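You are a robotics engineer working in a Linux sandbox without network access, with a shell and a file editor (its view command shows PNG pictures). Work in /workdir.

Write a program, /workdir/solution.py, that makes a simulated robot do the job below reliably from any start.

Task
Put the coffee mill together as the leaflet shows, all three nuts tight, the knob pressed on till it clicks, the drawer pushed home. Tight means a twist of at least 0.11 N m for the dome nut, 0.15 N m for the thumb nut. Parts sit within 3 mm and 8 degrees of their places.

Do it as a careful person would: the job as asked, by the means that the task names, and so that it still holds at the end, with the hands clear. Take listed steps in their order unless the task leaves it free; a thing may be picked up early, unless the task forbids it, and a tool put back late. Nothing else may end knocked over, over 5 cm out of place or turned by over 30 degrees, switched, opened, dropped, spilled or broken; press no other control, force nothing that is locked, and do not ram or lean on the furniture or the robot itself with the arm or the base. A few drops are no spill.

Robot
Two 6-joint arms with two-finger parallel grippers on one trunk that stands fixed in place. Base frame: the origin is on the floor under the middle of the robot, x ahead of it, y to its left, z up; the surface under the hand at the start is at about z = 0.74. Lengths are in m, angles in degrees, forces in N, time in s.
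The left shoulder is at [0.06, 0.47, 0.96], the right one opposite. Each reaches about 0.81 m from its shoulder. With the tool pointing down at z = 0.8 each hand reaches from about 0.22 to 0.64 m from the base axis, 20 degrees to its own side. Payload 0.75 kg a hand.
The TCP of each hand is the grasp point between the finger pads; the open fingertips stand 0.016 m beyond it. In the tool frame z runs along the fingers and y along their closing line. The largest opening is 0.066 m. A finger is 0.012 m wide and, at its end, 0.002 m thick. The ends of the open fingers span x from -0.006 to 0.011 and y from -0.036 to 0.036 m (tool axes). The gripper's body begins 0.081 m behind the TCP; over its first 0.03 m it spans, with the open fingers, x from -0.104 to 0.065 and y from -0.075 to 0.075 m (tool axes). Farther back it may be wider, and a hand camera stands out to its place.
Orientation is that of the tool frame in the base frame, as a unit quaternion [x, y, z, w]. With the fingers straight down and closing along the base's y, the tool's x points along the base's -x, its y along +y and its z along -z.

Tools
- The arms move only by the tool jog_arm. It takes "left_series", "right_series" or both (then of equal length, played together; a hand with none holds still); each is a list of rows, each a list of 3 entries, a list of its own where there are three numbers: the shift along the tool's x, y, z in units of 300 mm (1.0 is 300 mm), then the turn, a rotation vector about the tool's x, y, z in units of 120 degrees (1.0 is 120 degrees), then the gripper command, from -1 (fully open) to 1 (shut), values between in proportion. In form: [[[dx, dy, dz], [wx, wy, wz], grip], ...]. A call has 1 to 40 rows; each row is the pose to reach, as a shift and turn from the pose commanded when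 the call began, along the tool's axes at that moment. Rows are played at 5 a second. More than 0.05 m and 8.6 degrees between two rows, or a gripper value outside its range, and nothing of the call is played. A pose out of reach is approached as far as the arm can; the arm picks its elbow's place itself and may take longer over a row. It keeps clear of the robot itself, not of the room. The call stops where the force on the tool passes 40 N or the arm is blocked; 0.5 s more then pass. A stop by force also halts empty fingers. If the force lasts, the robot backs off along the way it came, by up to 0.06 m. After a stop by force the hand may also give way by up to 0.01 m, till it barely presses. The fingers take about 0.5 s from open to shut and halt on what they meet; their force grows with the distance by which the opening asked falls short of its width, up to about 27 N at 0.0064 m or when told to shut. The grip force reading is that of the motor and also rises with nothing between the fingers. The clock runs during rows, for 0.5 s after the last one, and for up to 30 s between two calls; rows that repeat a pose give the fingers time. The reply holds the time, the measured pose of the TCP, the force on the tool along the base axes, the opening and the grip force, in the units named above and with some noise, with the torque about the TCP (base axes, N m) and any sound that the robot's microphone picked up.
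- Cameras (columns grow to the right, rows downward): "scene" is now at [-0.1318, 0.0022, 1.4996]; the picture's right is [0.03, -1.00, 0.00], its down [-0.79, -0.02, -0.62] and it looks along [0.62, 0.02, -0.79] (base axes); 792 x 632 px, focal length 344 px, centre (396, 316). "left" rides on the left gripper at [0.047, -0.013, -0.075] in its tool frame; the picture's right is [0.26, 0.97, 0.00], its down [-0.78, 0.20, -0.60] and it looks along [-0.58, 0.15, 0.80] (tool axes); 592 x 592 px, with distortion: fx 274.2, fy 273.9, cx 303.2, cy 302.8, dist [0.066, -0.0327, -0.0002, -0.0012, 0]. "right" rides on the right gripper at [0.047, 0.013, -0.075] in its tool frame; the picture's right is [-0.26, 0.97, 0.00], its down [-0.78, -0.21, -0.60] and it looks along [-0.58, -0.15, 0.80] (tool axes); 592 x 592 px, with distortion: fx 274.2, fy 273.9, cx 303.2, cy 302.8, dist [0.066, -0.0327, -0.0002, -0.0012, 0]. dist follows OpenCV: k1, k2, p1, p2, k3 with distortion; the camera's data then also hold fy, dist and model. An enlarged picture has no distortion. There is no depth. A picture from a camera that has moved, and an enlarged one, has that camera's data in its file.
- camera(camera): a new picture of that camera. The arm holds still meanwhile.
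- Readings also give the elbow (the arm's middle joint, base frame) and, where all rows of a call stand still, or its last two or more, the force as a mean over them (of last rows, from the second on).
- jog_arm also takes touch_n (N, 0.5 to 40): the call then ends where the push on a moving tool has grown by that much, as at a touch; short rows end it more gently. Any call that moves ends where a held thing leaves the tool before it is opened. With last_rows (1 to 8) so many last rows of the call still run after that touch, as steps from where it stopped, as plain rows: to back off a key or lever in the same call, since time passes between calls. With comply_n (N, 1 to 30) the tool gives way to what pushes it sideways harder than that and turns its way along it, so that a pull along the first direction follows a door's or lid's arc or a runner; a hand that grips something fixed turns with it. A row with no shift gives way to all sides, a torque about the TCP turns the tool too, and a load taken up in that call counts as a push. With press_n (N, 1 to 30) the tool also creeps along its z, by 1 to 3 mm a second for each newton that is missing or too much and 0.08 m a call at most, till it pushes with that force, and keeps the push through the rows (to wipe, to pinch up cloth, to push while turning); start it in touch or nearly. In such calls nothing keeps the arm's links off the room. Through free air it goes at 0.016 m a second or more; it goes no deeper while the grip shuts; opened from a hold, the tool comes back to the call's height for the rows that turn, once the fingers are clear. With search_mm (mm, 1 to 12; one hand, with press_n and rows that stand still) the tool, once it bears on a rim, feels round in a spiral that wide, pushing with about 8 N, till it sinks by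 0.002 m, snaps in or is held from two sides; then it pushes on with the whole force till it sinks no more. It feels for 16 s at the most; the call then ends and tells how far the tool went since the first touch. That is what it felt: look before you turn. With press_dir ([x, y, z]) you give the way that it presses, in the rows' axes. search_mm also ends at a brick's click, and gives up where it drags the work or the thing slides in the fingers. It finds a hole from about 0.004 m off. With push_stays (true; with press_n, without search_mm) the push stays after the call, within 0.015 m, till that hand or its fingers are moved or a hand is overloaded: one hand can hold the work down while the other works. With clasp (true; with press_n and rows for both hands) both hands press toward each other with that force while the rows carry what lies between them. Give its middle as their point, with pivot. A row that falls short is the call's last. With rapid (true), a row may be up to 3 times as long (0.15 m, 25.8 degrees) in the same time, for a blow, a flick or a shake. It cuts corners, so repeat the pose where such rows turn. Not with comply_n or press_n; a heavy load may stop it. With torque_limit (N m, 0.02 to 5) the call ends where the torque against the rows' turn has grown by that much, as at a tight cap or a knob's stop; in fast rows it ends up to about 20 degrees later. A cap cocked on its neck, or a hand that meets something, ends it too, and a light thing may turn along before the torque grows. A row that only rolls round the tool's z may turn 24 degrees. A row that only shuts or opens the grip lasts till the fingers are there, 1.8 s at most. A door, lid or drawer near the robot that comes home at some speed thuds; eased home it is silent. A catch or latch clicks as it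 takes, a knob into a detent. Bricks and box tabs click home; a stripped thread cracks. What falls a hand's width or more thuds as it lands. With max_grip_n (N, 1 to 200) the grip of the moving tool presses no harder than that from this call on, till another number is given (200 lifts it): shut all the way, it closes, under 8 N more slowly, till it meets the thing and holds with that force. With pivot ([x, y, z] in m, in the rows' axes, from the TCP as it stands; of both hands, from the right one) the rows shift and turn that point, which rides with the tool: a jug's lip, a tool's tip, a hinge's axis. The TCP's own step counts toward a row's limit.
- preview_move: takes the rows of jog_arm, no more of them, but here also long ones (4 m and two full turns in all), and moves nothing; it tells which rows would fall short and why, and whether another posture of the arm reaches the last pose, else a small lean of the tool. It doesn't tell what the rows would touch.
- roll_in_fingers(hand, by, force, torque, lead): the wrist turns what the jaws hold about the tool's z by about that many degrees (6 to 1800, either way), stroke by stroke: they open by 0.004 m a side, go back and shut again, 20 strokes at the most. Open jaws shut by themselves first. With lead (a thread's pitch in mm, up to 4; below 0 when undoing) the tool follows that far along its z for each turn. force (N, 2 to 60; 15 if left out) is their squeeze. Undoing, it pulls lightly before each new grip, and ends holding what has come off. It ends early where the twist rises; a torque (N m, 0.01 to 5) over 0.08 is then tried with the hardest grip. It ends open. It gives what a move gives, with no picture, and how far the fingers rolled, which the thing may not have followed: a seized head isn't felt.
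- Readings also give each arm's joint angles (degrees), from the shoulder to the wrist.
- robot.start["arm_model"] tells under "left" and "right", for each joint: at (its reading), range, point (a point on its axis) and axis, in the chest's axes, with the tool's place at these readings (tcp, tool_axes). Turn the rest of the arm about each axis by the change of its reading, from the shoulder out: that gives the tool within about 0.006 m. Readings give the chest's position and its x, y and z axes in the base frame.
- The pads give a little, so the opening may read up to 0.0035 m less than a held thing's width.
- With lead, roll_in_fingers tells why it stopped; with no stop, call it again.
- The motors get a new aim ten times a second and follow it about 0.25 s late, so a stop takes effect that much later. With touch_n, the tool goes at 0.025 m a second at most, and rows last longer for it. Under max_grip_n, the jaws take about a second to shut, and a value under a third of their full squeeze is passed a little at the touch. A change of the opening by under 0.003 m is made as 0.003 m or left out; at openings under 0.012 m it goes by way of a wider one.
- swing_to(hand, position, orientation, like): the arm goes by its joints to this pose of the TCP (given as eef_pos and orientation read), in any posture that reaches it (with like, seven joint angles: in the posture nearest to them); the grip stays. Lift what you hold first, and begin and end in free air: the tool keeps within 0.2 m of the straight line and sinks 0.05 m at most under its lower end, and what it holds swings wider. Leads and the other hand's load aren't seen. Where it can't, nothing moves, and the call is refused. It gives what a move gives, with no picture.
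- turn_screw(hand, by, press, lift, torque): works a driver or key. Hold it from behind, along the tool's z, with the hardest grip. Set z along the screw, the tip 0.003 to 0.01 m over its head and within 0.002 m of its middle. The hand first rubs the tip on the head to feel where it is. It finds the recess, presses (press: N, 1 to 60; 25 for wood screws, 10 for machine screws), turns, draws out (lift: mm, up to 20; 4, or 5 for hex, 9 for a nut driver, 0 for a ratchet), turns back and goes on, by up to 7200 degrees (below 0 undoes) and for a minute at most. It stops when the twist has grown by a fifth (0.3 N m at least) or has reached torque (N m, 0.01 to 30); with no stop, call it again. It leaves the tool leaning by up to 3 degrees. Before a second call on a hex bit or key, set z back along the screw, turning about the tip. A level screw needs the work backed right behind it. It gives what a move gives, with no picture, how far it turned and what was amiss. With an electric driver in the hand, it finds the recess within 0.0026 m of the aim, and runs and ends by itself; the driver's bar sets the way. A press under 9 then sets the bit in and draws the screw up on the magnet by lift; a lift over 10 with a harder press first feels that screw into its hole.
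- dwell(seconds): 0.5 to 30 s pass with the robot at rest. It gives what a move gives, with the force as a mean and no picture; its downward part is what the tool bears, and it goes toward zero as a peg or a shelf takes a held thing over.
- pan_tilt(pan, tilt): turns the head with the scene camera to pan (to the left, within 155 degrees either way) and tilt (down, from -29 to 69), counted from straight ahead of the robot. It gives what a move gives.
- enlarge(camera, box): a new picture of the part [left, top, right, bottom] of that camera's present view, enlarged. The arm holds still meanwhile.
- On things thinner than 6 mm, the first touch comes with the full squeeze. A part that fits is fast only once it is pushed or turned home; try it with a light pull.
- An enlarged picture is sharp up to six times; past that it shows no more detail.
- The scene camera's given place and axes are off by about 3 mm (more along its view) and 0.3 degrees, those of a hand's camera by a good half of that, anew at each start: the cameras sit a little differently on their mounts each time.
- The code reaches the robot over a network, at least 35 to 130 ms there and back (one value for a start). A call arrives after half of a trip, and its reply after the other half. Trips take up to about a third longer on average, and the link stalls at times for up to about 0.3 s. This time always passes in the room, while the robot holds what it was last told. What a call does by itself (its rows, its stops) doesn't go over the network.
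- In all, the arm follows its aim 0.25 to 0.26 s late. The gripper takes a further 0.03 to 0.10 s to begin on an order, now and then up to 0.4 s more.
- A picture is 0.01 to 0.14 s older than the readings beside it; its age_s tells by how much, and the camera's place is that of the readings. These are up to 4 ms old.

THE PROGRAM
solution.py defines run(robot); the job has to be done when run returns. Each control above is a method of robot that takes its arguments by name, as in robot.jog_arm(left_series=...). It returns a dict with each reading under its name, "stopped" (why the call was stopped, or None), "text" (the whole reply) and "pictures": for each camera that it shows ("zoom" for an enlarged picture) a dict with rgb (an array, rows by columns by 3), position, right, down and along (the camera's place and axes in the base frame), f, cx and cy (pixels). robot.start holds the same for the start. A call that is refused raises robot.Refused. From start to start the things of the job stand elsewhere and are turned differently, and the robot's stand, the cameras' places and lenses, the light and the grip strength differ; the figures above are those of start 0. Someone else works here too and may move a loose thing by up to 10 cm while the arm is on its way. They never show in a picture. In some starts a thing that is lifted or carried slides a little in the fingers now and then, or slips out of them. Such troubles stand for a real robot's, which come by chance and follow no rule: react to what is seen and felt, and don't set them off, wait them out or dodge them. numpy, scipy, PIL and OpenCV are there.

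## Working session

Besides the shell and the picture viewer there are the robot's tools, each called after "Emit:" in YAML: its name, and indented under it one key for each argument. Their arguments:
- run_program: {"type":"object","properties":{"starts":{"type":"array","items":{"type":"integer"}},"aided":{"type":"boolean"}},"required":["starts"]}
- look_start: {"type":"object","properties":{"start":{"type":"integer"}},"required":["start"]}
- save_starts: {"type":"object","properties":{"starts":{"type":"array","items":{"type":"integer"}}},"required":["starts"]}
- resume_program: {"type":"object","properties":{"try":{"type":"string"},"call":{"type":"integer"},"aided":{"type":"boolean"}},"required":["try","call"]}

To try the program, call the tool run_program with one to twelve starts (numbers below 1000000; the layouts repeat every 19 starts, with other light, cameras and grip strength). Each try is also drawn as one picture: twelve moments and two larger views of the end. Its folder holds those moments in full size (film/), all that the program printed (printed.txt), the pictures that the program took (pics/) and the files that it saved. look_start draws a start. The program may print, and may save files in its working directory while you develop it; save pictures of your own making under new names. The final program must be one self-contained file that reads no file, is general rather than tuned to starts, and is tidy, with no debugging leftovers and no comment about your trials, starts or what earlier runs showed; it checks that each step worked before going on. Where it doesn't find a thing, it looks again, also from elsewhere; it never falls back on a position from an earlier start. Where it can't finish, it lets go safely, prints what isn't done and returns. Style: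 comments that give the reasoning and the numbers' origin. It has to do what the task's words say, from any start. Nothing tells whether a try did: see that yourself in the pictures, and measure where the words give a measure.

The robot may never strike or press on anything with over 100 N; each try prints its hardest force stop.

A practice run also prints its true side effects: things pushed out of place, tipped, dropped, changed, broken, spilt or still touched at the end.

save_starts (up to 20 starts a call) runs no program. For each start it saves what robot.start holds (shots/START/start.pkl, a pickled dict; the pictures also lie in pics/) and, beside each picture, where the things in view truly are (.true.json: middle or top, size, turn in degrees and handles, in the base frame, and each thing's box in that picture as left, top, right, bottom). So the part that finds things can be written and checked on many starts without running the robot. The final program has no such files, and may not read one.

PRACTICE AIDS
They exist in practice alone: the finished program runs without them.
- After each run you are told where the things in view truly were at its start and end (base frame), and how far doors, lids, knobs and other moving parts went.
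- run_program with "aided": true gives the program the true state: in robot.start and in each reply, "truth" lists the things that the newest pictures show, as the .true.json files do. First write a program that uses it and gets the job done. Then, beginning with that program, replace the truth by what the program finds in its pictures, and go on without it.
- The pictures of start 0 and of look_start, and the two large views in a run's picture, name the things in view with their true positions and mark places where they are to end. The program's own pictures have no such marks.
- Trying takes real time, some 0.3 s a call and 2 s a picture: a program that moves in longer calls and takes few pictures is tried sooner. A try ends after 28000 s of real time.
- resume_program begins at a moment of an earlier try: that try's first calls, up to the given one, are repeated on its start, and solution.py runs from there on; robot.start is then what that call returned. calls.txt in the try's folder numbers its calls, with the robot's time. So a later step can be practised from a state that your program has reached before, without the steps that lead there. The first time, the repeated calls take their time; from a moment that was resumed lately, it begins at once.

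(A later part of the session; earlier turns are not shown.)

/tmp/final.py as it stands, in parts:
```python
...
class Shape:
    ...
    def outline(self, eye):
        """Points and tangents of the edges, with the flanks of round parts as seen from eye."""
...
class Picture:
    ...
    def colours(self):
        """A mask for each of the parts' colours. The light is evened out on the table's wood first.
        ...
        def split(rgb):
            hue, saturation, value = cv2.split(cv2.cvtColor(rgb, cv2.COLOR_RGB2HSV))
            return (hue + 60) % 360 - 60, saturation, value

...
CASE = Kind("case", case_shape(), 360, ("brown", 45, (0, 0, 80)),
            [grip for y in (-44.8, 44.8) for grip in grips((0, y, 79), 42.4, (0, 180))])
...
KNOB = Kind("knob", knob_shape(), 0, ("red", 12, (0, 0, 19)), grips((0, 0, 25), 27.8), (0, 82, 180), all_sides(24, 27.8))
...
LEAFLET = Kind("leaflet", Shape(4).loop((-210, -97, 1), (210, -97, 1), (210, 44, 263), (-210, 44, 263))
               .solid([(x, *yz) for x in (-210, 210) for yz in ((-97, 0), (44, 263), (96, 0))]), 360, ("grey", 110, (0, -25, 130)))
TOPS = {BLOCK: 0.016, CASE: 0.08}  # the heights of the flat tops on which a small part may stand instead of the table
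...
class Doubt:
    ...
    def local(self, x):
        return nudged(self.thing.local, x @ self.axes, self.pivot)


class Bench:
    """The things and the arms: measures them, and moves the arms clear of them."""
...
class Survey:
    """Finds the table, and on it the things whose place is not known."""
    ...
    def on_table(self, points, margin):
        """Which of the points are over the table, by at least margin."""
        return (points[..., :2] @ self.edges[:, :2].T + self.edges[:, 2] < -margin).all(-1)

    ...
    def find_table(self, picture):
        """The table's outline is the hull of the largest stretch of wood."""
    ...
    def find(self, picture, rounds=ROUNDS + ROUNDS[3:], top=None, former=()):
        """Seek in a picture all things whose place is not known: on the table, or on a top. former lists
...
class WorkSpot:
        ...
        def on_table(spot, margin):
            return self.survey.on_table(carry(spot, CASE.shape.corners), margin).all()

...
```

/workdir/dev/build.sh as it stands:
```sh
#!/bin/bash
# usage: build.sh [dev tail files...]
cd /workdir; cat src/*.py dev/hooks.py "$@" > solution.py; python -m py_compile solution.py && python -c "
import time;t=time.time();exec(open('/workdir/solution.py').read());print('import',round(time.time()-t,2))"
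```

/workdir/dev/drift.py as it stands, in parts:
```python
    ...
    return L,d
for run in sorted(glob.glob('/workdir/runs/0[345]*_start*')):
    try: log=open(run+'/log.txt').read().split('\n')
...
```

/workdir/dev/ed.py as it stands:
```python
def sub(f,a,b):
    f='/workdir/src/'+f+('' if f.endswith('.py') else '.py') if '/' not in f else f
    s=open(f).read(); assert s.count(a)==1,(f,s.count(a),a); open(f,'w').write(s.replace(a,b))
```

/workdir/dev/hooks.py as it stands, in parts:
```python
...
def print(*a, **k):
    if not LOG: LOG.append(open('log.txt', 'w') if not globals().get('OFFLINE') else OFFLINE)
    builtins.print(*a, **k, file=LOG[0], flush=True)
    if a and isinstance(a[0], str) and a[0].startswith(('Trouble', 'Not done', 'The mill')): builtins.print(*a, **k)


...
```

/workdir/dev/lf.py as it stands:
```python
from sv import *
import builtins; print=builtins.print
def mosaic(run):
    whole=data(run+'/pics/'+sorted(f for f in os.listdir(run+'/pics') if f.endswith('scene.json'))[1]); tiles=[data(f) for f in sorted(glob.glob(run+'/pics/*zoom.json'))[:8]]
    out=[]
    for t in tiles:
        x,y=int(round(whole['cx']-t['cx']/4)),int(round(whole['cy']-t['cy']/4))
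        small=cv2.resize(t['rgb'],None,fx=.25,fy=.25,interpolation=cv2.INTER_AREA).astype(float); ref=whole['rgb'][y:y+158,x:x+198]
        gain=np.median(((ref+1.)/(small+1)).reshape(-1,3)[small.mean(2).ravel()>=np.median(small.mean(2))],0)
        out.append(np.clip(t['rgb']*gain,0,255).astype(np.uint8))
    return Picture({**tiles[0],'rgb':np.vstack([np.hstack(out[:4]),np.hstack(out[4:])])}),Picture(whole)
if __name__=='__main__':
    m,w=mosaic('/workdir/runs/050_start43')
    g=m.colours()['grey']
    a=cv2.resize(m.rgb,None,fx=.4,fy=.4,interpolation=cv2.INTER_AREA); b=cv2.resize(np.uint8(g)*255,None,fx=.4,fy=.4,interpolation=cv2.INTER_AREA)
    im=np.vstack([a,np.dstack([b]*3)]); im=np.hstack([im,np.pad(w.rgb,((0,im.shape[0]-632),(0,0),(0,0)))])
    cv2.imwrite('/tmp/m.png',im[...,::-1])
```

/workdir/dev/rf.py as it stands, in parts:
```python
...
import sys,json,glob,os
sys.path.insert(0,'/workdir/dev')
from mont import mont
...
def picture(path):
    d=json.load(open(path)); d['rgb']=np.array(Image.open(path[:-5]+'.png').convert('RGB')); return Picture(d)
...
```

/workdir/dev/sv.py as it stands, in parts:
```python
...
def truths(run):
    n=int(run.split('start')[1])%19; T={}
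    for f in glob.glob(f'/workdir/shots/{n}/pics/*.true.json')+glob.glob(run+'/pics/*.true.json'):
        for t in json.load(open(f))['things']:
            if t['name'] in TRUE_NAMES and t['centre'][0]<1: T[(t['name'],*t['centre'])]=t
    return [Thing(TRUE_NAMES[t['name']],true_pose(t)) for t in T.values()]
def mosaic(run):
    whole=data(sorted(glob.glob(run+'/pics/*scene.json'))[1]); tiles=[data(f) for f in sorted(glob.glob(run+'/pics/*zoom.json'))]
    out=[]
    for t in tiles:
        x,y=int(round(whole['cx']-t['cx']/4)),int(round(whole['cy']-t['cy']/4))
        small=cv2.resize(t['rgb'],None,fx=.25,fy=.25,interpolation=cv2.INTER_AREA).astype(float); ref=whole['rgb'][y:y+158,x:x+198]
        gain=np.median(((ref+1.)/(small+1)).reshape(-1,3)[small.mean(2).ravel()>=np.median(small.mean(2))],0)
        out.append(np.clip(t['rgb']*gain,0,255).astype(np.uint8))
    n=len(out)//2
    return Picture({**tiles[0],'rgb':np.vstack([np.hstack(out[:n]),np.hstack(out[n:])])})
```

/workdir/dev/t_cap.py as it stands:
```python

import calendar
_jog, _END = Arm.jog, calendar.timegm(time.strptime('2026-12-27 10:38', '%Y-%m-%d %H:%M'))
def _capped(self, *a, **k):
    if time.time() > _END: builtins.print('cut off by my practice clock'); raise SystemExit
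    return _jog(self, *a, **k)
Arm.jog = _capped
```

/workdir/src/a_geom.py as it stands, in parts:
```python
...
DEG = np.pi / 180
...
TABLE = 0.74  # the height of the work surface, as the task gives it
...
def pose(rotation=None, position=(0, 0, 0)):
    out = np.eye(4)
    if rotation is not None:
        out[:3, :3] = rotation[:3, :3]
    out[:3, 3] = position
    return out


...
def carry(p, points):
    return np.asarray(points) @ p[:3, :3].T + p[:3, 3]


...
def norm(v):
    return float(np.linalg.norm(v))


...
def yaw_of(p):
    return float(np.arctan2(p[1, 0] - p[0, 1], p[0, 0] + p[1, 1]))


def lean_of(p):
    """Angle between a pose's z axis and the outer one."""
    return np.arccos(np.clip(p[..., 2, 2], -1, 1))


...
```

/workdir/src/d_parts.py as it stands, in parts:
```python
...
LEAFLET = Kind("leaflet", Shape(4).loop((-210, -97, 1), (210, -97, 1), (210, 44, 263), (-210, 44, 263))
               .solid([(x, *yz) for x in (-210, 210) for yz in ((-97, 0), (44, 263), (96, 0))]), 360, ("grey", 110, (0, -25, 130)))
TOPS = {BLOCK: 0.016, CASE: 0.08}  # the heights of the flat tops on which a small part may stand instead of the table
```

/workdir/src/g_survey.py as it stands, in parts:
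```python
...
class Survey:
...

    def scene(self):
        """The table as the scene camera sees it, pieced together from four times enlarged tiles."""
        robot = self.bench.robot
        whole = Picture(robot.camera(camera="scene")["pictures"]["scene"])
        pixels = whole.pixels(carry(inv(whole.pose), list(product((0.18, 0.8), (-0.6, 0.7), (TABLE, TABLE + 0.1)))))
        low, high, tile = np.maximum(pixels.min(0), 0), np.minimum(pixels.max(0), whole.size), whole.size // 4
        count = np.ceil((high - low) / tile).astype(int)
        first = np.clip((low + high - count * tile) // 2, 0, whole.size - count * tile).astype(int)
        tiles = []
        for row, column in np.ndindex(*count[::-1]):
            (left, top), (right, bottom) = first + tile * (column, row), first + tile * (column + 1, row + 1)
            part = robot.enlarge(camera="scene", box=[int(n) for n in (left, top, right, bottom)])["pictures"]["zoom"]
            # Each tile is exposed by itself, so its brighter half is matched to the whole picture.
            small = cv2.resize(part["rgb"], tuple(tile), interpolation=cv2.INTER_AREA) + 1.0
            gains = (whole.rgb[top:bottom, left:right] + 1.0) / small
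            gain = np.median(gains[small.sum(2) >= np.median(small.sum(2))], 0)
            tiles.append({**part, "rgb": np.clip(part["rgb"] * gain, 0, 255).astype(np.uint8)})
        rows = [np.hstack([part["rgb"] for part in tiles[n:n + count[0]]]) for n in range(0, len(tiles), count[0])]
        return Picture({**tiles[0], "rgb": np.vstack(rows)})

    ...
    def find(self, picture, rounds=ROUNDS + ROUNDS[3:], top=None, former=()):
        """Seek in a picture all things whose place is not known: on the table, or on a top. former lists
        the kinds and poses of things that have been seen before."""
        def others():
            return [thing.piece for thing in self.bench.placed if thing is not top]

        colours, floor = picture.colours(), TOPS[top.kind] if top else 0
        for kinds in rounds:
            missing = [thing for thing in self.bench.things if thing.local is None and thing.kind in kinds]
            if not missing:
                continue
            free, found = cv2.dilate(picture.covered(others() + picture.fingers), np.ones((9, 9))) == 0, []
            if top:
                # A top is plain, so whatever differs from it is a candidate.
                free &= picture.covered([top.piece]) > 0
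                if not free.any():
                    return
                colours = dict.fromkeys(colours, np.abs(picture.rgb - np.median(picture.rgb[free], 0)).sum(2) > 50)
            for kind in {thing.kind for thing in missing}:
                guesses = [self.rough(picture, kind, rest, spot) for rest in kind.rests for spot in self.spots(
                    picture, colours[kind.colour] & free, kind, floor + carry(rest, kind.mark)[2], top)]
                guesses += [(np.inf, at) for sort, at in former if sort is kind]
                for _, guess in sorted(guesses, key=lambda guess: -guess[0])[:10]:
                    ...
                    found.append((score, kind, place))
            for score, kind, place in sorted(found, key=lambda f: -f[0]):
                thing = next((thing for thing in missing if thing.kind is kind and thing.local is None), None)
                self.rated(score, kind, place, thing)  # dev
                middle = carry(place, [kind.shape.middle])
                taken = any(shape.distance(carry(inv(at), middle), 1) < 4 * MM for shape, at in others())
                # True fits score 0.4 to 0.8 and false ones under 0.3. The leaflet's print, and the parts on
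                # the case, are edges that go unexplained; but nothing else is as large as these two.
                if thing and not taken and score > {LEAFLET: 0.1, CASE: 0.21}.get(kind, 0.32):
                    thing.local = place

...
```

View /tmp/m.png

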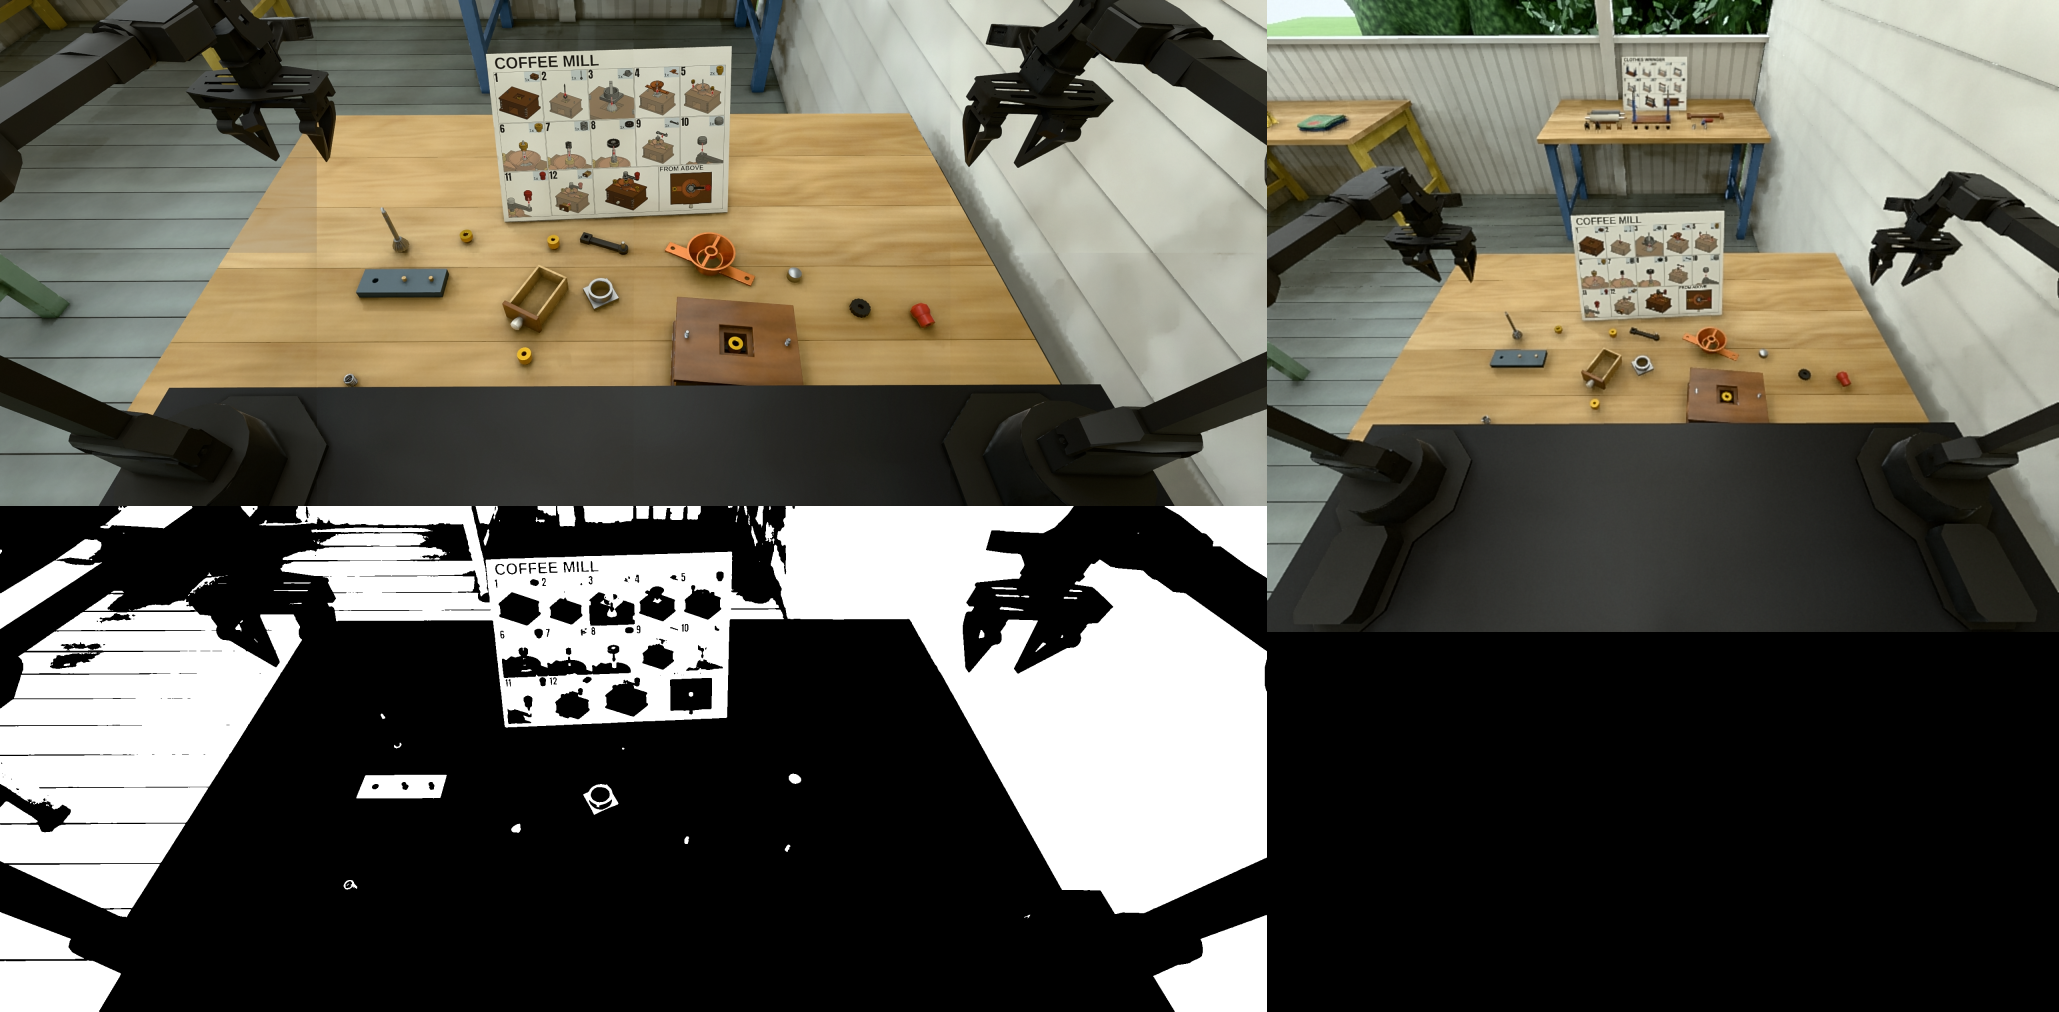

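```bash
cd /workdir; grep -n "def colours" -A28 src/c_vision.py; grep -n "def from_above" -A14 src/c_vision.py; grep -n "FIELD" src/*.py | head; grep -n "^class Kind" -A40 src/d_parts.py; grep -v "creep\|^ fit\|calib" runs/054_start80/log.txt | cut -c1-150 | sed -n 60,230p | grep -v "thumb\|collar\|bush\|crank\|knob\|hopper\|opening\|case"
```

```text
52:    def colours(self):
53-        """A mask for each of the parts' colours. The light is evened out on the table's wood first.
54-        Hues are in degrees; the limits lie between those that the materials show."""
55-        def split(rgb):
56-            hue, saturation, value = cv2.split(cv2.cvtColor(rgb, cv2.COLOR_RGB2HSV))
57-            return (hue + 60) % 360 - 60, saturation, value
58-
59-        smooth = cv2.GaussianBlur(self.rgb.astype(np.float32), (0, 0), 1.0)
60-        h, s, v = split(smooth)
61-        wood = (h > 28) & (h < 46) & (s > 0.35) & (s < 0.75) & (v > 80)
62-        if wood.mean() > 0.02:
63-            h, s, v = split(smooth * (np.float32([150, 115, 68]) / np.median(smooth[wood], 0)))
64-        return {"dull": (s * v < 0.72 * cv2.blur(s * v, (81, 81))) | (v < 0.8 * cv2.blur(v, (81, 81))),
65-                "wood": (h > 30) & (h < 44) & (s > 0.38) & (s < 0.8) & (v > 70),
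66-                "black": (v < 65) & (s * v < 22),
67-                "grey": ((s < 0.3) | (h > 160) & (h < 240)) & (v > 65),
68-                "red": (h > -20) & (h < 14) & (s > 0.5) & (v > 50),
69-                "brown": (h > 8) & (h < 29) & (s > 0.3) & (s * v > 22) & (v > 45),
70-                "brass": (h > 35) & (h < 58) & (s > 0.62) & (s * v > 95)}
71-
72-    def covered(self, pieces):
73-        """Mask of the pixels that show the pieces, given as (shape, pose)."""
74-        mask = np.zeros(self.rgb.shape[:2], np.uint8)
75-        for shape, at in pieces:
76-            for corners in (carry(inv(self.pose) @ at, lump) for lump in shape.lumps):
77-                if (corners[:, 2] > 0.005).sum() > 2:
78-                    cv2.fillConvexPoly(mask, cv2.convexHull(self.pixels(corners[corners[:, 2] > 0.005]).astype(np.int32)), 1)
79-        return mask
80-
81:    def from_above(self, mask, height, cell):
82-        """A mask as it maps onto a level plane, in cells of that size; rows count along x from FIELD's corner."""
83-        plane = (inv(self.pose) @ shift(*FIELD[0], height))[:3, [1, 0, 3]] * [cell, cell, 1]
84-        lens = np.array([[self.f, 0, self.centre[0]], [0, self.f, self.centre[1]], [0, 0, 1]])
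85-        size = tuple(int(n) for n in np.ptp(FIELD, axis=0)[::-1] / cell)
86-        flat = cv2.warpPerspective(mask.astype(np.float32), lens @ plane, size, flags=cv2.INTER_LINEAR | cv2.WARP_INVERSE_MAP)
87-        return flat * (plane[2, 0] * np.arange(size[0]) + plane[2, 1] * np.arange(size[1])[:, None] + plane[2, 2] > 0.02)
88-
89-    def slopes(self):
90-        """Colour gradients along x and y, in units of the picture's grain."""
91-        if self._slopes is None:
92-            # A logarithm makes an edge in the shade count like one in the light.
93-            smooth = np.log(cv2.GaussianBlur(self.rgb.astype(np.float32), (0, 0), 1.0) + 25)
94-            grey = smooth.mean(2, keepdims=True)
95-            smooth = grey + 1.5 * (smooth - grey)
src/c_vision.py:5:FIELD = np.array([[0.15, -0.7], [1.0, 0.8]])  # corners of the area in which things are sought
src/c_vision.py:82:        """A mask as it maps onto a level plane, in cells of that size; rows count along x from FIELD's corner."""
src/c_vision.py:83:        plane = (inv(self.pose) @ shift(*FIELD[0], height))[:3, [1, 0, 3]] * [cell, cell, 1]
src/c_vision.py:85:        size = tuple(int(n) for n in np.ptp(FIELD, axis=0)[::-1] / cell)
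src/g_survey.py:49:        self.edges = ConvexHull(np.argwhere(labels == 1 + stats[1:, cv2.CC_STAT_AREA].argmax()) * cell + FIELD[0]).equations
src/g_survey.py:69:        places = (np.argwhere(peaks) * cell + FIELD[0])[np.argsort(-share[peaks])]
108:class Kind:
109-    """A sort of thing. period is the turn about z after which it is the same again, 0 if it is round.
110-    mark = (colour, radius, point) names a patch of colour by which it is first spotted. leans are the
111-    turns about y, from upright, in which it can rest on the table. holds are its grips when it stands
112-    upright, lying_holds those when it does not."""
113-
114-    def __init__(self, name, shape, period, mark, holds=(), leans=(0,), lying_holds=()):
115-        self.name, self.shape, self.period = name, shape, period * DEG
116-        self.colour, self.patch, self.mark = mark[0], mark[1] * MM, np.array(mark[2]) * MM
117-        self.grips, self.lying_grips = holds, lying_holds
118-        rests = [spin(y=lean * DEG) for lean in leans]
119-        self.rests = [shift(z=-carry(rest, shape.corners)[:, 2].min()) @ rest for rest in rests]
120-
121-    def grips_at(self, p):
122-        return self.grips if upright(p) else self.lying_grips or self.grips
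123-
124-
125-def all_sides(height, width):
126-    """Grips for a part that lies on its side or on its head, with the closing line along its y."""
127-    return grips((0, 0, height), width, (0, 180), range(-180, 180, 10))
128-
129-
130-# The case is held between the wall of its recess and the long edge of its top.
131-CASE = Kind("case", case_shape(), 360, ("brown", 45, (0, 0, 80)),
132-            [grip for y in (-44.8, 44.8) for grip in grips((0, y, 79), 42.4, (0, 180))])
133-CONE = Kind("cone burr", cone_shape(), 0, ("dull", 10, (0, 0, 20)),
134-            grips((0, 0, 50), 7.9, tilts=range(-60, 91, 10)), (0, 96.5), all_sides(50, 7.9))
135-RING = Kind("ring burr", Shape(0.7).box(-23, 23, -23, 23, 0, 8).drum(20, 8, 20, 22).circle(16.4, 22), 90,
136-            ("grey", 20, (0, 0, 14)), grips((0, 0, 16), 40), (0, 102, 180), all_sides(4, 46))
137-HOPPER = Kind("hopper", hopper_shape(), 180, ("brown", 30, (0, 0, 25)),
138-              grips((0, 0, 34), 22, (60, 75, 90, 105, 120, 240, 255, 270, 285, 300)))
139-# A nut is turned about the tool's z, so it has to be held on that axis.
140-ON_AXIS = PAD * [0, 1, 1]
141-THUMB_NUT = Kind("thumb nut", Shape().drum(7.2, 0, 7.2, 8, rims=(True, False)).drum(10.45, 8, 10.45, 22).circle(4.1, 22), 0,
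142-                 ("brass", 8, (0, 0, 17)), grips((0, 0, 16), 20.9, pad=ON_AXIS), (0, 90, 180), all_sides(14, 20.9))
143-BUSH = Kind("bush", Shape().drum(6.9, 0, 6.9, 9, rims=(True, False)).drum(11, 9, 11, 18).circle(5.05, 18), 0,
144-            ("brass", 8, (0, 0, 15)), grips((0, 0, 15), 22), (0, 90, 180), all_sides(13, 22))
145-SPRING = Kind("spring", Shape().drum(7.4, 0.8, 7.4, 14.2).circle(4.5, 14.2), 0,
146-              ("grey", 6, (0, 0, 9)), grips((0, 0, 9), 14.8), (0, 90), all_sides(8, 14.8))
147-COLLAR = Kind("collar", Shape(rough=0.5).drum(15.55, 0, 15.55, 9).circle(5, 9), 0, ("black", 12, (0, 0, 6)), grips((0, 0, 7), 31.4))
148-CRANK = Kind("crank", crank_shape(), 360, ("black", 25, (36, 0, 5)), grips((0, 0, 7), 17.6, (0, 180)))
Trouble: the cone burr is not where it was seen.
  rated drawer 0.61 [327.7 175.2] 0 -118
  rated ring burr 0.43 [392.5 339.7] 180 0
  rated dome nut 0.47 [ 413.3 -274.4] 180 -90
  rated spring 0.27 [ 593.  -167.8] 90 -109
  rated spring 0.27 [ 632.  -189.7] 90 80
  rated cone burr 0.59 [473.4 414. ] 0 0
  rated spring 0.27 [ 593.  -167.8] 90 -109
  rated spring 0.27 [ 632.  -189.7] 90 80
plan cone burr left 0.16 tilt 10 10
pick cone burr left miss [-2.3  0.6  0.1] [-0.1 -0.5  0.1]
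gap 0.007 0.0079
height cone burr [-0.1  0.6 27. ] 0.3 0
gate [ 0.2 -0.2 -1.8]
left [-1.1  1.1 -3.2] [ 3.2 -6.3 10. ]
height cone burr [0.2 0.3 1.9] 2.2 0
height cone burr [0.2 0.3 1.9] 2.2 0
height cone burr [0.1 0.2 0.8] 0.1 0
=== s03 at call 177 t 324.0 cpu 110
relay ring burr left [380. 300. 762.] 180 0.0
Trouble: the fingers met something above the ring burr.
  rated drawer 0.61 [327.7 175.2] 0 -118
  rated ring burr 0.46 [392.6 339.7] 180 0
  rated dome nut 0.47 [ 413.2 -274.2] 180 -90
  rated spring 0.27 [ 593.  -167.8] 90 -109
  rated spring 0.25 [ 636.9 -190.5] 90 80
  rated spring 0.27 [ 593.  -167.8] 90 -109
  rated spring 0.25 [ 636.9 -190.5] 90 80
relay ring burr left [380. 300. 762.] 180 0.0
Trouble: the fingers met something above the ring burr.
  rated drawer 0.61 [327.7 175.3] 0 -118
  rated ring burr 0.4 [392.8 340. ] 180 0
  rated dome nut 0.47 [ 413.2 -274.2] 180 0
  rated spring 0.27 [ 593.  -167.8] 90 -109
  rated spring 0.25 [ 636.9 -190.5] 90 80
  rated spring 0.27 [ 593.  -167.8] 90 -109
  rated spring 0.25 [ 636.9 -190.5] 90 80
relay ring burr left [380. 300. 762.] 180 0.0
Trouble: the fingers met something above the ring burr.
  rated drawer 0.61 [327.7 175.2] 0 -118
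  rated ring burr 0.41 [392.8 340.1] 180 0
  rated dome nut 0.46 [ 413.1 -274.3] 180 0
  rated spring 0.27 [ 632.  -189.7] 90 80
  rated spring 0.27 [ 594.5 -167.9] 90 -109
  rated spring 0.27 [ 632.  -189.7] 90 80
  rated spring 0.27 [ 594.5 -167.9] 90 -109
relay ring burr left [380. 300. 762.] 180 0.0
Trouble: the fingers met something above the ring burr.
  rated drawer 0.61 [327.7 175.2] 0 -118
  rated ring burr 0.42 [392.9 340.2] 180 0
  rated dome nut 0.46 [ 413.1 -274.3] 180 0
  rated spring 0.27 [ 593.  -167.8] 90 -109
  rated spring 0.26 [ 636.9 -190.5] 90 80
  rated spring 0.27 [ 593.  -167.8] 90 -109
  rated spring 0.26 [ 636.9 -190.5] 90 80
relay ring burr left [380. 300. 762.] 180 0.0
Trouble: the fingers met something above the ring burr.
  rated drawer 0.61 [327.7 175.2] 0 -118
  rated ring burr 0.42 [393.2 340.2] 180 0
  rated dome nut 0.47 [ 413.1 -274.3] 180 -90
  rated spring 0.27 [ 594.4 -168. ] 90 -109
  rated spring 0.25 [ 636.9 -190.5] 90 80
  rated spring 0.27 [ 594.4 -168. ] 90 -109
  rated spring 0.25 [ 636.9 -190.5] 90 80
relay ring burr left [380. 300. 762.] 180 0.0
Trouble: the fingers met something above the ring burr.
```

```bash
cd /workdir; cp -r src dev/old/src_ctx12a; grep -n "def calibrate" -A48 src/f_bench.py; sed -n 1,51p src/c_vision.py; grep -v "creep\|^ fit\|calib\|rated" runs/054_start83/log.txt | cut -c1-150 | grep -n -B6 -A6 "Trouble"; for r in runs/05[014]*; do echo $r $(grep -m1 "rated parts block" $r/log.txt) $(grep -m1 "rated ring" $r/log.txt) $(grep -m1 "rated leaflet" $r/log.txt); done
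```

```text
253:    def calibrate(self):
254-        """The joints read up to a few degrees wrong, by the same amount throughout. Each hand looks at
255-        the case from three sides; the offsets are those that make all views agree that it stands
256-        level on the table, near where the scene camera saw it."""
257-        case = self.the(CASE)
258-        seen, views = case.local, []
259-        for arm in self.arms:
260-            count = 0
261-            for turn, tilt in ((0, 25), (45, 15), (-45, 30), (0, 10), (20, 40)):
262-                tool = self.viewpoint(arm, carry(case.local, [0, 0, 0.08]), 0.15, turn * DEG, tilt * DEG)
263-                if count == 3 or tool is None:
264-                    break
265-                self.travel(arm, tool)
266-                picture, before = self.snap(arm), case.local
267-                wrist = carry(arm.pose, [0, 0, -arm.links.hand])
268-                doubt = Doubt(case, 4, 1.0, carry(before, [0, 0, 0.08])) if count else Doubt(case, 6, 3, wrist)
269-                support = self.measure([picture], [doubt])[case]
270-                found, case.local = inv(arm.pose) @ case.local, before
271-                if support > 0.6:
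272-                    count += 1
273-                    views.append((arm, arm.read, arm.joints, found))
274-                    case.local = self.solve_offsets(views, seen)
275-            if count < 2:
276-                raise Trouble(f"the {arm.side} camera does not make out the case")
277-        self.scene_error = shift(*offset(seen, case.local)[:2])
278-        for thing in self.placed:
279-            if thing is not case:
280-                thing.local = self.scene_error @ thing.local
281-
282-    def solve_offsets(self, views, seen):
283-        def case_at(x):
284-            return nudged(seen, np.r_[x[12:14], 0, 0, 0, x[14]])
285-
286-        def errors(x):
287-            zeros = dict(zip(self.arms, x[:12].reshape(2, 6)))
288-            misses = [offset(case_at(x), arm.corrected(read, joints, zeros[arm]) @ found)
289-                      for arm, read, joints, found in views]
290-            # A view is good to about 1 mm and 0.35 degrees.
291-            return np.r_[x / spread, np.ravel(np.array(misses) / ([MM] * 3 + [0.35 * DEG] * 3))]
292-
293-        spread = np.r_[np.tile([0.5, 0.5, 0.5, 3, 3, 3], 2) * DEG, 7 * MM, 7 * MM, DEG]
294-        result = least_squares(errors, np.zeros(15), x_scale=spread, loss="soft_l1", f_scale=2)
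295-        print('calib', (result.x[:12] / DEG).round(2), (result.x[12:14] / MM).round(1), result.fun[15:].reshape(-1, 6)[-1].round(1))  # dev
296-        for arm, zero in zip(self.arms, result.x[:12].reshape(2, 6)):
297-            arm.zero = zero
298-            arm.settle(arm.read)
299-        return case_at(result.x)


# ---------------------------------------------------------------- pictures

FIELD = np.array([[0.15, -0.7], [1.0, 0.8]])  # corners of the area in which things are sought


class Picture:
    """A picture without distortion. given is the camera's pose as told, pose as it is believed to be."""

    def __init__(self, data):
        self.rgb = np.ascontiguousarray(data["rgb"])
        self.f, self.centre = data["f"], np.array([data["cx"], data["cy"]], float)
        if data.get("dist") is not None:
            lens = np.array([[self.f, 0, self.centre[0]], [0, data["fy"], self.centre[1]], [0, 0, 1]])
            ideal = np.array([[self.f, 0, self.centre[0]], [0, self.f, self.centre[1]], [0, 0, 1]])
            self.rgb = cv2.undistort(self.rgb, lens, np.array(data["dist"]), None, ideal)
        # The given centre counts from the picture's corner, array indices from the first pixel's middle.
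        self.centre = self.centre - 0.5
        axes = np.array([data["right"], data["down"], data["along"]]).T
        self.pose = self.given = pose(Rotation.from_matrix(axes).as_matrix(), data["position"])
        self.size = np.array(self.rgb.shape[1::-1])
        self.fingers, self._slopes, self._maps = [], None, None

    def pixels(self, points):
        """Pixels of points that are given in the camera's frame."""
        return self.f * points[..., :2] / np.maximum(points[..., 2:], 1e-3) + self.centre

    def rays(self, pixels):
        flat = (np.asarray(pixels, float) - self.centre) / self.f
        return np.concatenate([flat, np.ones_like(flat[..., :1])], -1)

    def around(self, point, radius, size):
        """The part of the picture round a point, shrunk if need be so that radius is size pixels."""
        point = carry(inv(self.pose), point)
        reach = self.f * radius / point[2]
        low, high = (np.clip(self.pixels(point) + side * (1.8 * reach + 12), [0, 0], self.size).astype(int) for side in (-1, 1))
        return self.part(low, high, min(size / reach, 1))

    def coarse(self, point, detail):
        """The picture, shrunk if need be so that a detail of that size at a point is 2 pixels at most."""
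        scale = 2 * norm(point - self.pose[:3, 3]) / max(self.f * detail, 1e-9)
        return self.part(np.zeros(2, int), self.size, scale) if scale < 1 else self

    def part(self, low, high, scale):
        part = copy(self)
        part.rgb = cv2.resize(self.rgb[low[1]:high[1], low[0]:high[0]], None, fx=scale, fy=scale, interpolation=cv2.INTER_AREA)
        part.f, part.centre = self.f * scale, (self.centre - low + 0.5) * scale - 0.5
        part.size, part._slopes, part._maps = np.array(part.rgb.shape[1::-1]), None, None
        return part

28-height cone burr [0.5 0.2 2.5] 0.2 0
29-height cone burr [ 0.1 -0.1  1.5] 0.9 0
30-=== s03 at call 188 t 240.0 cpu 40
31-relay ring burr left [350. 180. 762.] 180 0.0
32-pick ring burr left miss [ 1.6 -0.1  0.4] [-0.1  0.3  0.2]
33-gap 0.0394 0.046
34:Trouble: the jaws missed the ring burr.
35-  opening -1 46 0.04 67
36-plan ring burr left 0.9 tilt 10 10
37-pick ring burr left miss [1.3 0.8 0.7] [-0.   0.3 -0.1]
38-gap 0.0394 0.04
39-height ring burr [-0.7  0.8 21.2] 0.2 0
40-gate [-0.1  0.1 -2.1]
--
54-height hopper [-0.5 -0.4  1.3] 0.7 0
55-=== s05 at call 320 t 386.1 cpu 75
56-plan thumb nut left 3.7 tilt 15 15
57-pick thumb nut left miss [-1.3 -0.8 -0.6] [ 0.3 -0.4 -0.1]
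58-gap 0.02 0.0209
59-   [334 jog_arm] stopped in row 6 (left hand): the held thing left the tool; the commanded pose is now the measured one stopped in row 6 (left hand): 
60:Trouble: the left arm was stopped on its way.
61-  opening -1 46 0.03 82
62-plan thumb nut left 3.72 tilt 15 15
63-pick thumb nut left miss [-1.1 -0.4 -0.4] [-0.1 -0.2 -0.1]
64-gap 0.0197 0.0209
65-height thumb nut [-0.6  0.  21.5] 0.5 0
66-gate [ 0.3 -0.5 -2.7]
runs/050_start40 rated parts block 0.73 [499.2 437.5] 0 90 rated ring burr 0.69 [353.3 291.9] 0 -2 rated leaflet 0.39 [774.8 164.3] 0 -79
runs/050_start43 rated parts block 0.34 [833.1 3.3] 0 2 rated ring burr 0.25 [625.9 3.9] 180 -90 rated leaflet 0.38 [1027.6 564.3] 0 -90
runs/050_start53 rated parts block 0.79 [501.9 442.3] 0 90 rated ring burr 0.68 [602.5 369.9] 0 20 rated leaflet 0.33 [759.3 157.3] 0 -91
runs/050_start54 rated parts block 0.71 [496. 393.8] 0 90 rated ring burr 0.59 [580. 115.3] 0 22 rated leaflet 0.43 [788.6 41. ] 0 -94
runs/051_start40 rated parts block 0.73 [499. 437.5] 0 90 rated ring burr 0.69 [353.3 291.9] 0 -2 rated leaflet 0.27 [774.3 164.1] 0 -79
runs/051_start54 rated parts block 0.75 [496. 393.9] 0 90 rated ring burr 0.61 [580.2 115.4] 0 23 rated leaflet 0.31 [786.8 41.2] 0 -94
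runs/051_start62 rated parts block 0.74 [388.5 329.8] 0 100 rated ring burr 0.61 [359.8 174.1] 0 16 rated leaflet 0.32 [702.8 64.2] 0 -88
runs/051_start63 rated parts block 0.74 [547.6 439.1] 0 90 rated ring burr 0.69 [661.2 423.7] 0 78 rated leaflet 0.33 [796.9 154. ] 0 -89
runs/054_start76 rated parts block 0.75 [499.2 396.3] 0 90 rated ring burr 0.6 [307.4 333.5] 0 58 rated leaflet 0.26 [792.6 55.9] 0 -91
runs/054_start79 rated parts block 0.75 [505.8 395.7] 0 90 rated ring burr 0.68 [300.9 109.7] 0 83 rated leaflet 0.29 [802.4 96.1] 0 -76
runs/054_start80 rated parts block 0.34 [761.4 66.1] 0 5 rated ring burr 0.31 [ 793.6 -140. ] 102 7
runs/054_start83 rated parts block 0.75 [450.2 440.8] 0 90 rated ring burr 0.29 [612.6 253.3] 180 0 rated leaflet 0.29 [749.4 89.4] 0 -78
```

```bash
cd /workdir; cat dev/ed.py; python - <<'EOF'
import sys; sys.path.insert(0,'/workdir/dev')
from ed import *
sub('g_survey','''        colours, floor = picture.colours(), TOPS[top.kind] if top else 0
''','''        colours, floor = picture.colours(), TOPS[top.kind] if top else 0
        table = self.table_mask(picture)
''')
sub('g_survey','''            if top:
                # A top is plain''','''            if LEAFLET in kinds:
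                # The floor and the walls round the table are as grey as the leaflet.
                free &= table
            if top:
                # A top is plain''')
sub('g_survey','''    def scene(self):''','''    def table_mask(self, picture):
        """Mask of the pixels that lie within the table's outline."""
        rays = picture.rays(np.indices(picture.size // 8).T * 8 + 4) @ picture.pose[:3, :3].T
        points = picture.pose[:3, 3] + rays * (TABLE - picture.pose[2, 3]) / np.minimum(rays[..., 2:], -1e-3)
        return cv2.resize(self.on_table(points, 0.01).astype(np.uint8), tuple(picture.size)) > 0

    def scene(self):''')
sub('d_parts','("grey", 110, (0, -25, 130))','("grey", 110, (0, -54, 80))')
EOF
cat dev/rf.py | head -20
cat > dev/lf2.py <<'EOF'
from lf import *
import builtins,time; print=builtins.print
def ok(r):
    z=sorted(glob.glob(r+'/pics/*zoom.json'))
    return len(z)>=8 and int(os.path.basename(z[7])[:3])-int(os.path.basename(z[0])[:3])==7 and int(os.path.basename(z[0])[:3])<12 and len(glob.glob(r+'/pics/*scene.json'))>1
runs=[r for r in sorted(glob.glob('/workdir/runs/0[345]*_start*')) if ok(r)]
runs=list({r.split('start')[1]:r for r in runs}.values())
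runs.sort(key=lambda r:-int(r.split('start')[1]))
class B: pass
def survey(m,w):
    b=Bench.__new__(Bench); b.arms=[]; b.robot=B(); b.robot.start={'pictures':{'scene':{'position':w.pose[:3,3]}}}
    for s in (1,-1):
        a=B(); a.links=B(); a.links.shoulder=np.array([.06,.47*s,.96]); b.arms.append(a)
    s=Survey(b); s.find_table(m); return s
if __name__=='__main__':
  k=int(sys.argv[1])
  for run in runs[k::2]:
    m,w=mosaic(run); s=survey(m,w); R=[]
    Survey.rated=lambda self,score,kind,place,thing:R.append((score,kind,place))
    s.find(m,s.ROUNDS[:1]); T=truths(run); out=[]
    for kind in (LEAFLET,):
        t=[t for t in T if t.kind is kind]
        if not t: out.append(' '.join(f'{sc:.2f}@{p[0,3]:.2f},{p[1,3]:.2f},{yaw_of(p)/DEG:.0f}' for sc,kk,p in [r for r in R if r[1] is kind][:3])); continue
        d=[(sc,norm(p[:2,3]-t[0].pose[:2,3])) for sc,kk,p in R if kk is kind]
        out.append(f"{kind.name} true {max([sc for sc,e in d if e<.03],default=-9):.2f} false {max([sc for sc,e in d if e>=.03],default=-9):.2f} n {len(d)} err {min(e for sc,e in d)*1000:.0f}")
    print(run.split('/')[-1],*out,flush=True)
EOF
bash dev/build.sh dev/t_cap.py; cd dev; export OMP_NUM_THREADS=1; time (python lf2.py 0 > /tmp/a0 2>&1 & python lf2.py 1 > /tmp/a1 2>&1; wait); cat /tmp/a0 /tmp/a1
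```

```text
def sub(f,a,b):
    f='/workdir/src/'+f+('' if f.endswith('.py') else '.py') if '/' not in f else f
    s=open(f).read(); assert s.count(a)==1,(f,s.count(a),a); open(f,'w').write(s.replace(a,b))
"""offline refit: from rf import *; b,pics,doubts,d=load('020_start1',13); show(b,pics,'/tmp/a.png')"""
import sys,json,glob,os
sys.path.insert(0,'/workdir/dev')
from mont import mont
from PIL import Image
exec(''.join(open(f).read() for f in sorted(glob.glob('/workdir/src/*.py')))+open('/workdir/dev/hooks.py').read())
os.makedirs('/tmp/rf',exist_ok=True); os.chdir('/tmp/rf')
def picture(path):
    d=json.load(open(path)); d['rgb']=np.array(Image.open(path[:-5]+'.png').convert('RGB')); return Picture(d)
class A:
    parent=None; pieces=staticmethod(Arm.pieces)
def load(run,n,src=None):
    d=pickle.load(open(f'/workdir/runs/{run}/fit{n:03d}.pkl','rb'))
    metas={f:json.load(open(f)) for f in glob.glob(f'/workdir/runs/{src or run}/pics/*.json') if 'true' not in f}
    pics=[]
    for i,(P,G,f,c) in enumerate(d['cams']):
        best=min(metas,key=lambda k:norm(np.array(metas[k]['position'])-G[:3,3])*1000+abs(metas[k]['f']-f)+abs(metas[k]['cx']-.5-c[0])+norm(np.array(metas[k]['along'])-G[:3,2])*100)
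        p=picture(best); p.pose=P; p.path=best; p.fingers=[(FINGER,at) for at in d['fingers'][i]] if 'fingers' in d else [x for _,Q,g in d['arms'] for x in Arm.pieces(Q,g)[:2]]; pics.append(p)
    b=Bench.__new__(Bench); b.arms=[]
    for side,P,gap in d['arms']:
054_start83 leaflet true 0.29 false -0.39 n 2 err 23
054_start76 0.26@0.79,0.06,-91 -0.74@0.53,0.30,-105
051_start54 0.31@0.79,0.04,-94 -0.62@0.54,0.29,-99
051_start40 0.27@0.77,0.16,-79
034_start29 0.30@0.79,0.00,-88 -0.53@0.55,0.27,-90
034_start27 0.33@0.77,0.02,-83 -0.59@0.55,0.27,-90
034_start25 0.33@0.80,0.16,-90
034_start21 0.33@0.78,0.17,-78
033_start19 0.28@0.79,0.06,-90 -0.75@0.52,0.30,-104
041_start17 0.30@0.77,0.00,-94 -0.55@0.56,0.28,-90
035_start8 0.33@0.77,0.02,-81 -0.55@0.55,0.26,-88
038_start5 leaflet true 0.28 false -0.35 n 2 err 3
037_start3 0.31@0.80,0.09,-76 -0.47@0.59,0.31,-89
035_start0 0.18@0.81,0.05,-90 -0.72@0.54,0.30,-105
054_start80 leaflet true 0.24 false -0.51 n 2 err 2
051_start63 0.33@0.80,0.15,-89
050_start43 leaflet true 0.19 false -0.35 n 2 err 6
034_start30 0.36@0.77,0.11,-96
034_start28 0.28@0.77,0.03,-84 -0.55@0.54,0.27,-89
034_start26 leaflet true 0.31 false -0.37 n 2 err 11
034_start24 leaflet true 0.30 false -0.38 n 2 err 6
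034_start20 0.43@0.76,0.14,-88
041_start18 0.31@0.82,0.14,-85
041_start10 0.34@0.79,0.00,-89 -0.60@0.55,0.38,-90
038_start6 0.33@0.79,0.15,-90
036_start4 leaflet true 0.31 false -0.58 n 2 err 3
035_start2 0.28@0.78,0.16,-79
real	0m22.197s
user	0m35.754s
sys	0m4.951s
```

```bash
cd /workdir; python - <<'EOF'
import sys; sys.path.insert(0,'/workdir/dev')
from ed import *
sub('g_survey','{LEAFLET: 0.1, CASE: 0.21}','{LEAFLET: 0, CASE: 0.21}')
EOF
cat > dev/lf4.py <<'EOF'
from lf2 import *
k=int(sys.argv[1]); only=sys.argv[2:]
for run in [r for r in runs if not only or r.split('start')[1] in only][k::2]:
    t0=time.time(); m,w=mosaic(run); s=survey(m,w); R=[]
    Survey.rated=lambda self,score,kind,place,thing:R.append((score,kind,place))
    s.find(m); T=truths(run); out=[]
    for th in s.bench.things:
        if th.local is None:
            c=max([r for r in R if r[1] is th.kind],key=lambda r:r[0],default=None)
            out.append(f'MISSING {th.kind.name}'+(f'(best {c[0]:.2f}@{c[2][0,3]:.3f},{c[2][1,3]:.3f},{lean_of(c[2])/DEG:.0f})' if c else '')); continue
        sc=max(r[0] for r in R if r[2] is th.local); t=[t for t in T if t.kind is th.kind]
        e=min([norm(carry(th.local,th.kind.shape.middle)-carry(x.pose,th.kind.shape.middle)) for x in t],default=-1e-3)*1000
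        if th.kind is not LEAFLET and (sc<0.45 or e>15 or (lean_of(th.local)>0.5 and th.kind is not KNOB)): out.append(f'{th.kind.name} {sc:.2f}@{th.local[0,3]:.3f},{th.local[1,3]:.3f},{lean_of(th.local)/DEG:.0f} e{e:.0f}')
    print(run.split('/')[-1],f'{time.time()-t0:.0f}s',' | '.join(out),flush=True)
EOF
cd dev; export OMP_NUM_THREADS=1; time (python lf4.py 0 > /tmp/a0 2>&1 & python lf4.py 1 > /tmp/a1 2>&1; wait); cat /tmp/a0 /tmp/a1
```

```text
054_start83 14s ring burr 0.34@0.309,0.141,180 e10
054_start76 9s MISSING thumb nut(best 0.69@0.412,0.413,0)
051_start54 11s 
051_start40 10s 
034_start29 9s knob 0.44@0.352,-0.254,82 e4
034_start27 9s 
034_start25 12s knob 0.40@0.392,-0.282,82 e8
034_start21 11s 
033_start19 9s MISSING thumb nut(best 0.66@0.402,0.413,0)
041_start17 11s spring 0.51@0.450,0.480,0 e28
035_start8 9s spring 0.42@0.501,0.507,0 e-1
038_start5 10s knob 0.45@0.307,0.048,82 e6 | cone burr 0.40@0.341,0.328,96 e5
037_start3 13s 
035_start0 9s MISSING thumb nut(best 0.68@0.602,0.235,0)
054_start80 9s knob 0.43@0.315,-0.466,82 e3
051_start63 12s knob 0.42@0.398,-0.292,82 e2
050_start43 14s cone burr 0.37@0.354,0.334,96 e9
034_start30 10s 
034_start28 10s knob 0.37@0.586,-0.180,82 e8
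034_start26 13s knob 0.39@0.522,-0.035,82 e8
034_start24 11s knob 0.42@0.303,0.049,82 e10 | cone burr 0.45@0.335,0.329,96 e10
034_start20 12s case 0.44@0.369,0.015,0 e5 | knob 0.41@0.560,-0.409,82 e7 | cone burr 0.44@0.427,0.290,0 e6
041_start18 11s 
041_start10 10s knob 0.44@0.356,-0.256,82 e2
038_start6 10s knob 0.41@0.389,-0.294,82 e7
036_start4 10s knob 0.38@0.313,-0.463,82 e2
035_start2 11s 
real	2m27.431s
user	4m40.004s
sys	0m8.039s
```

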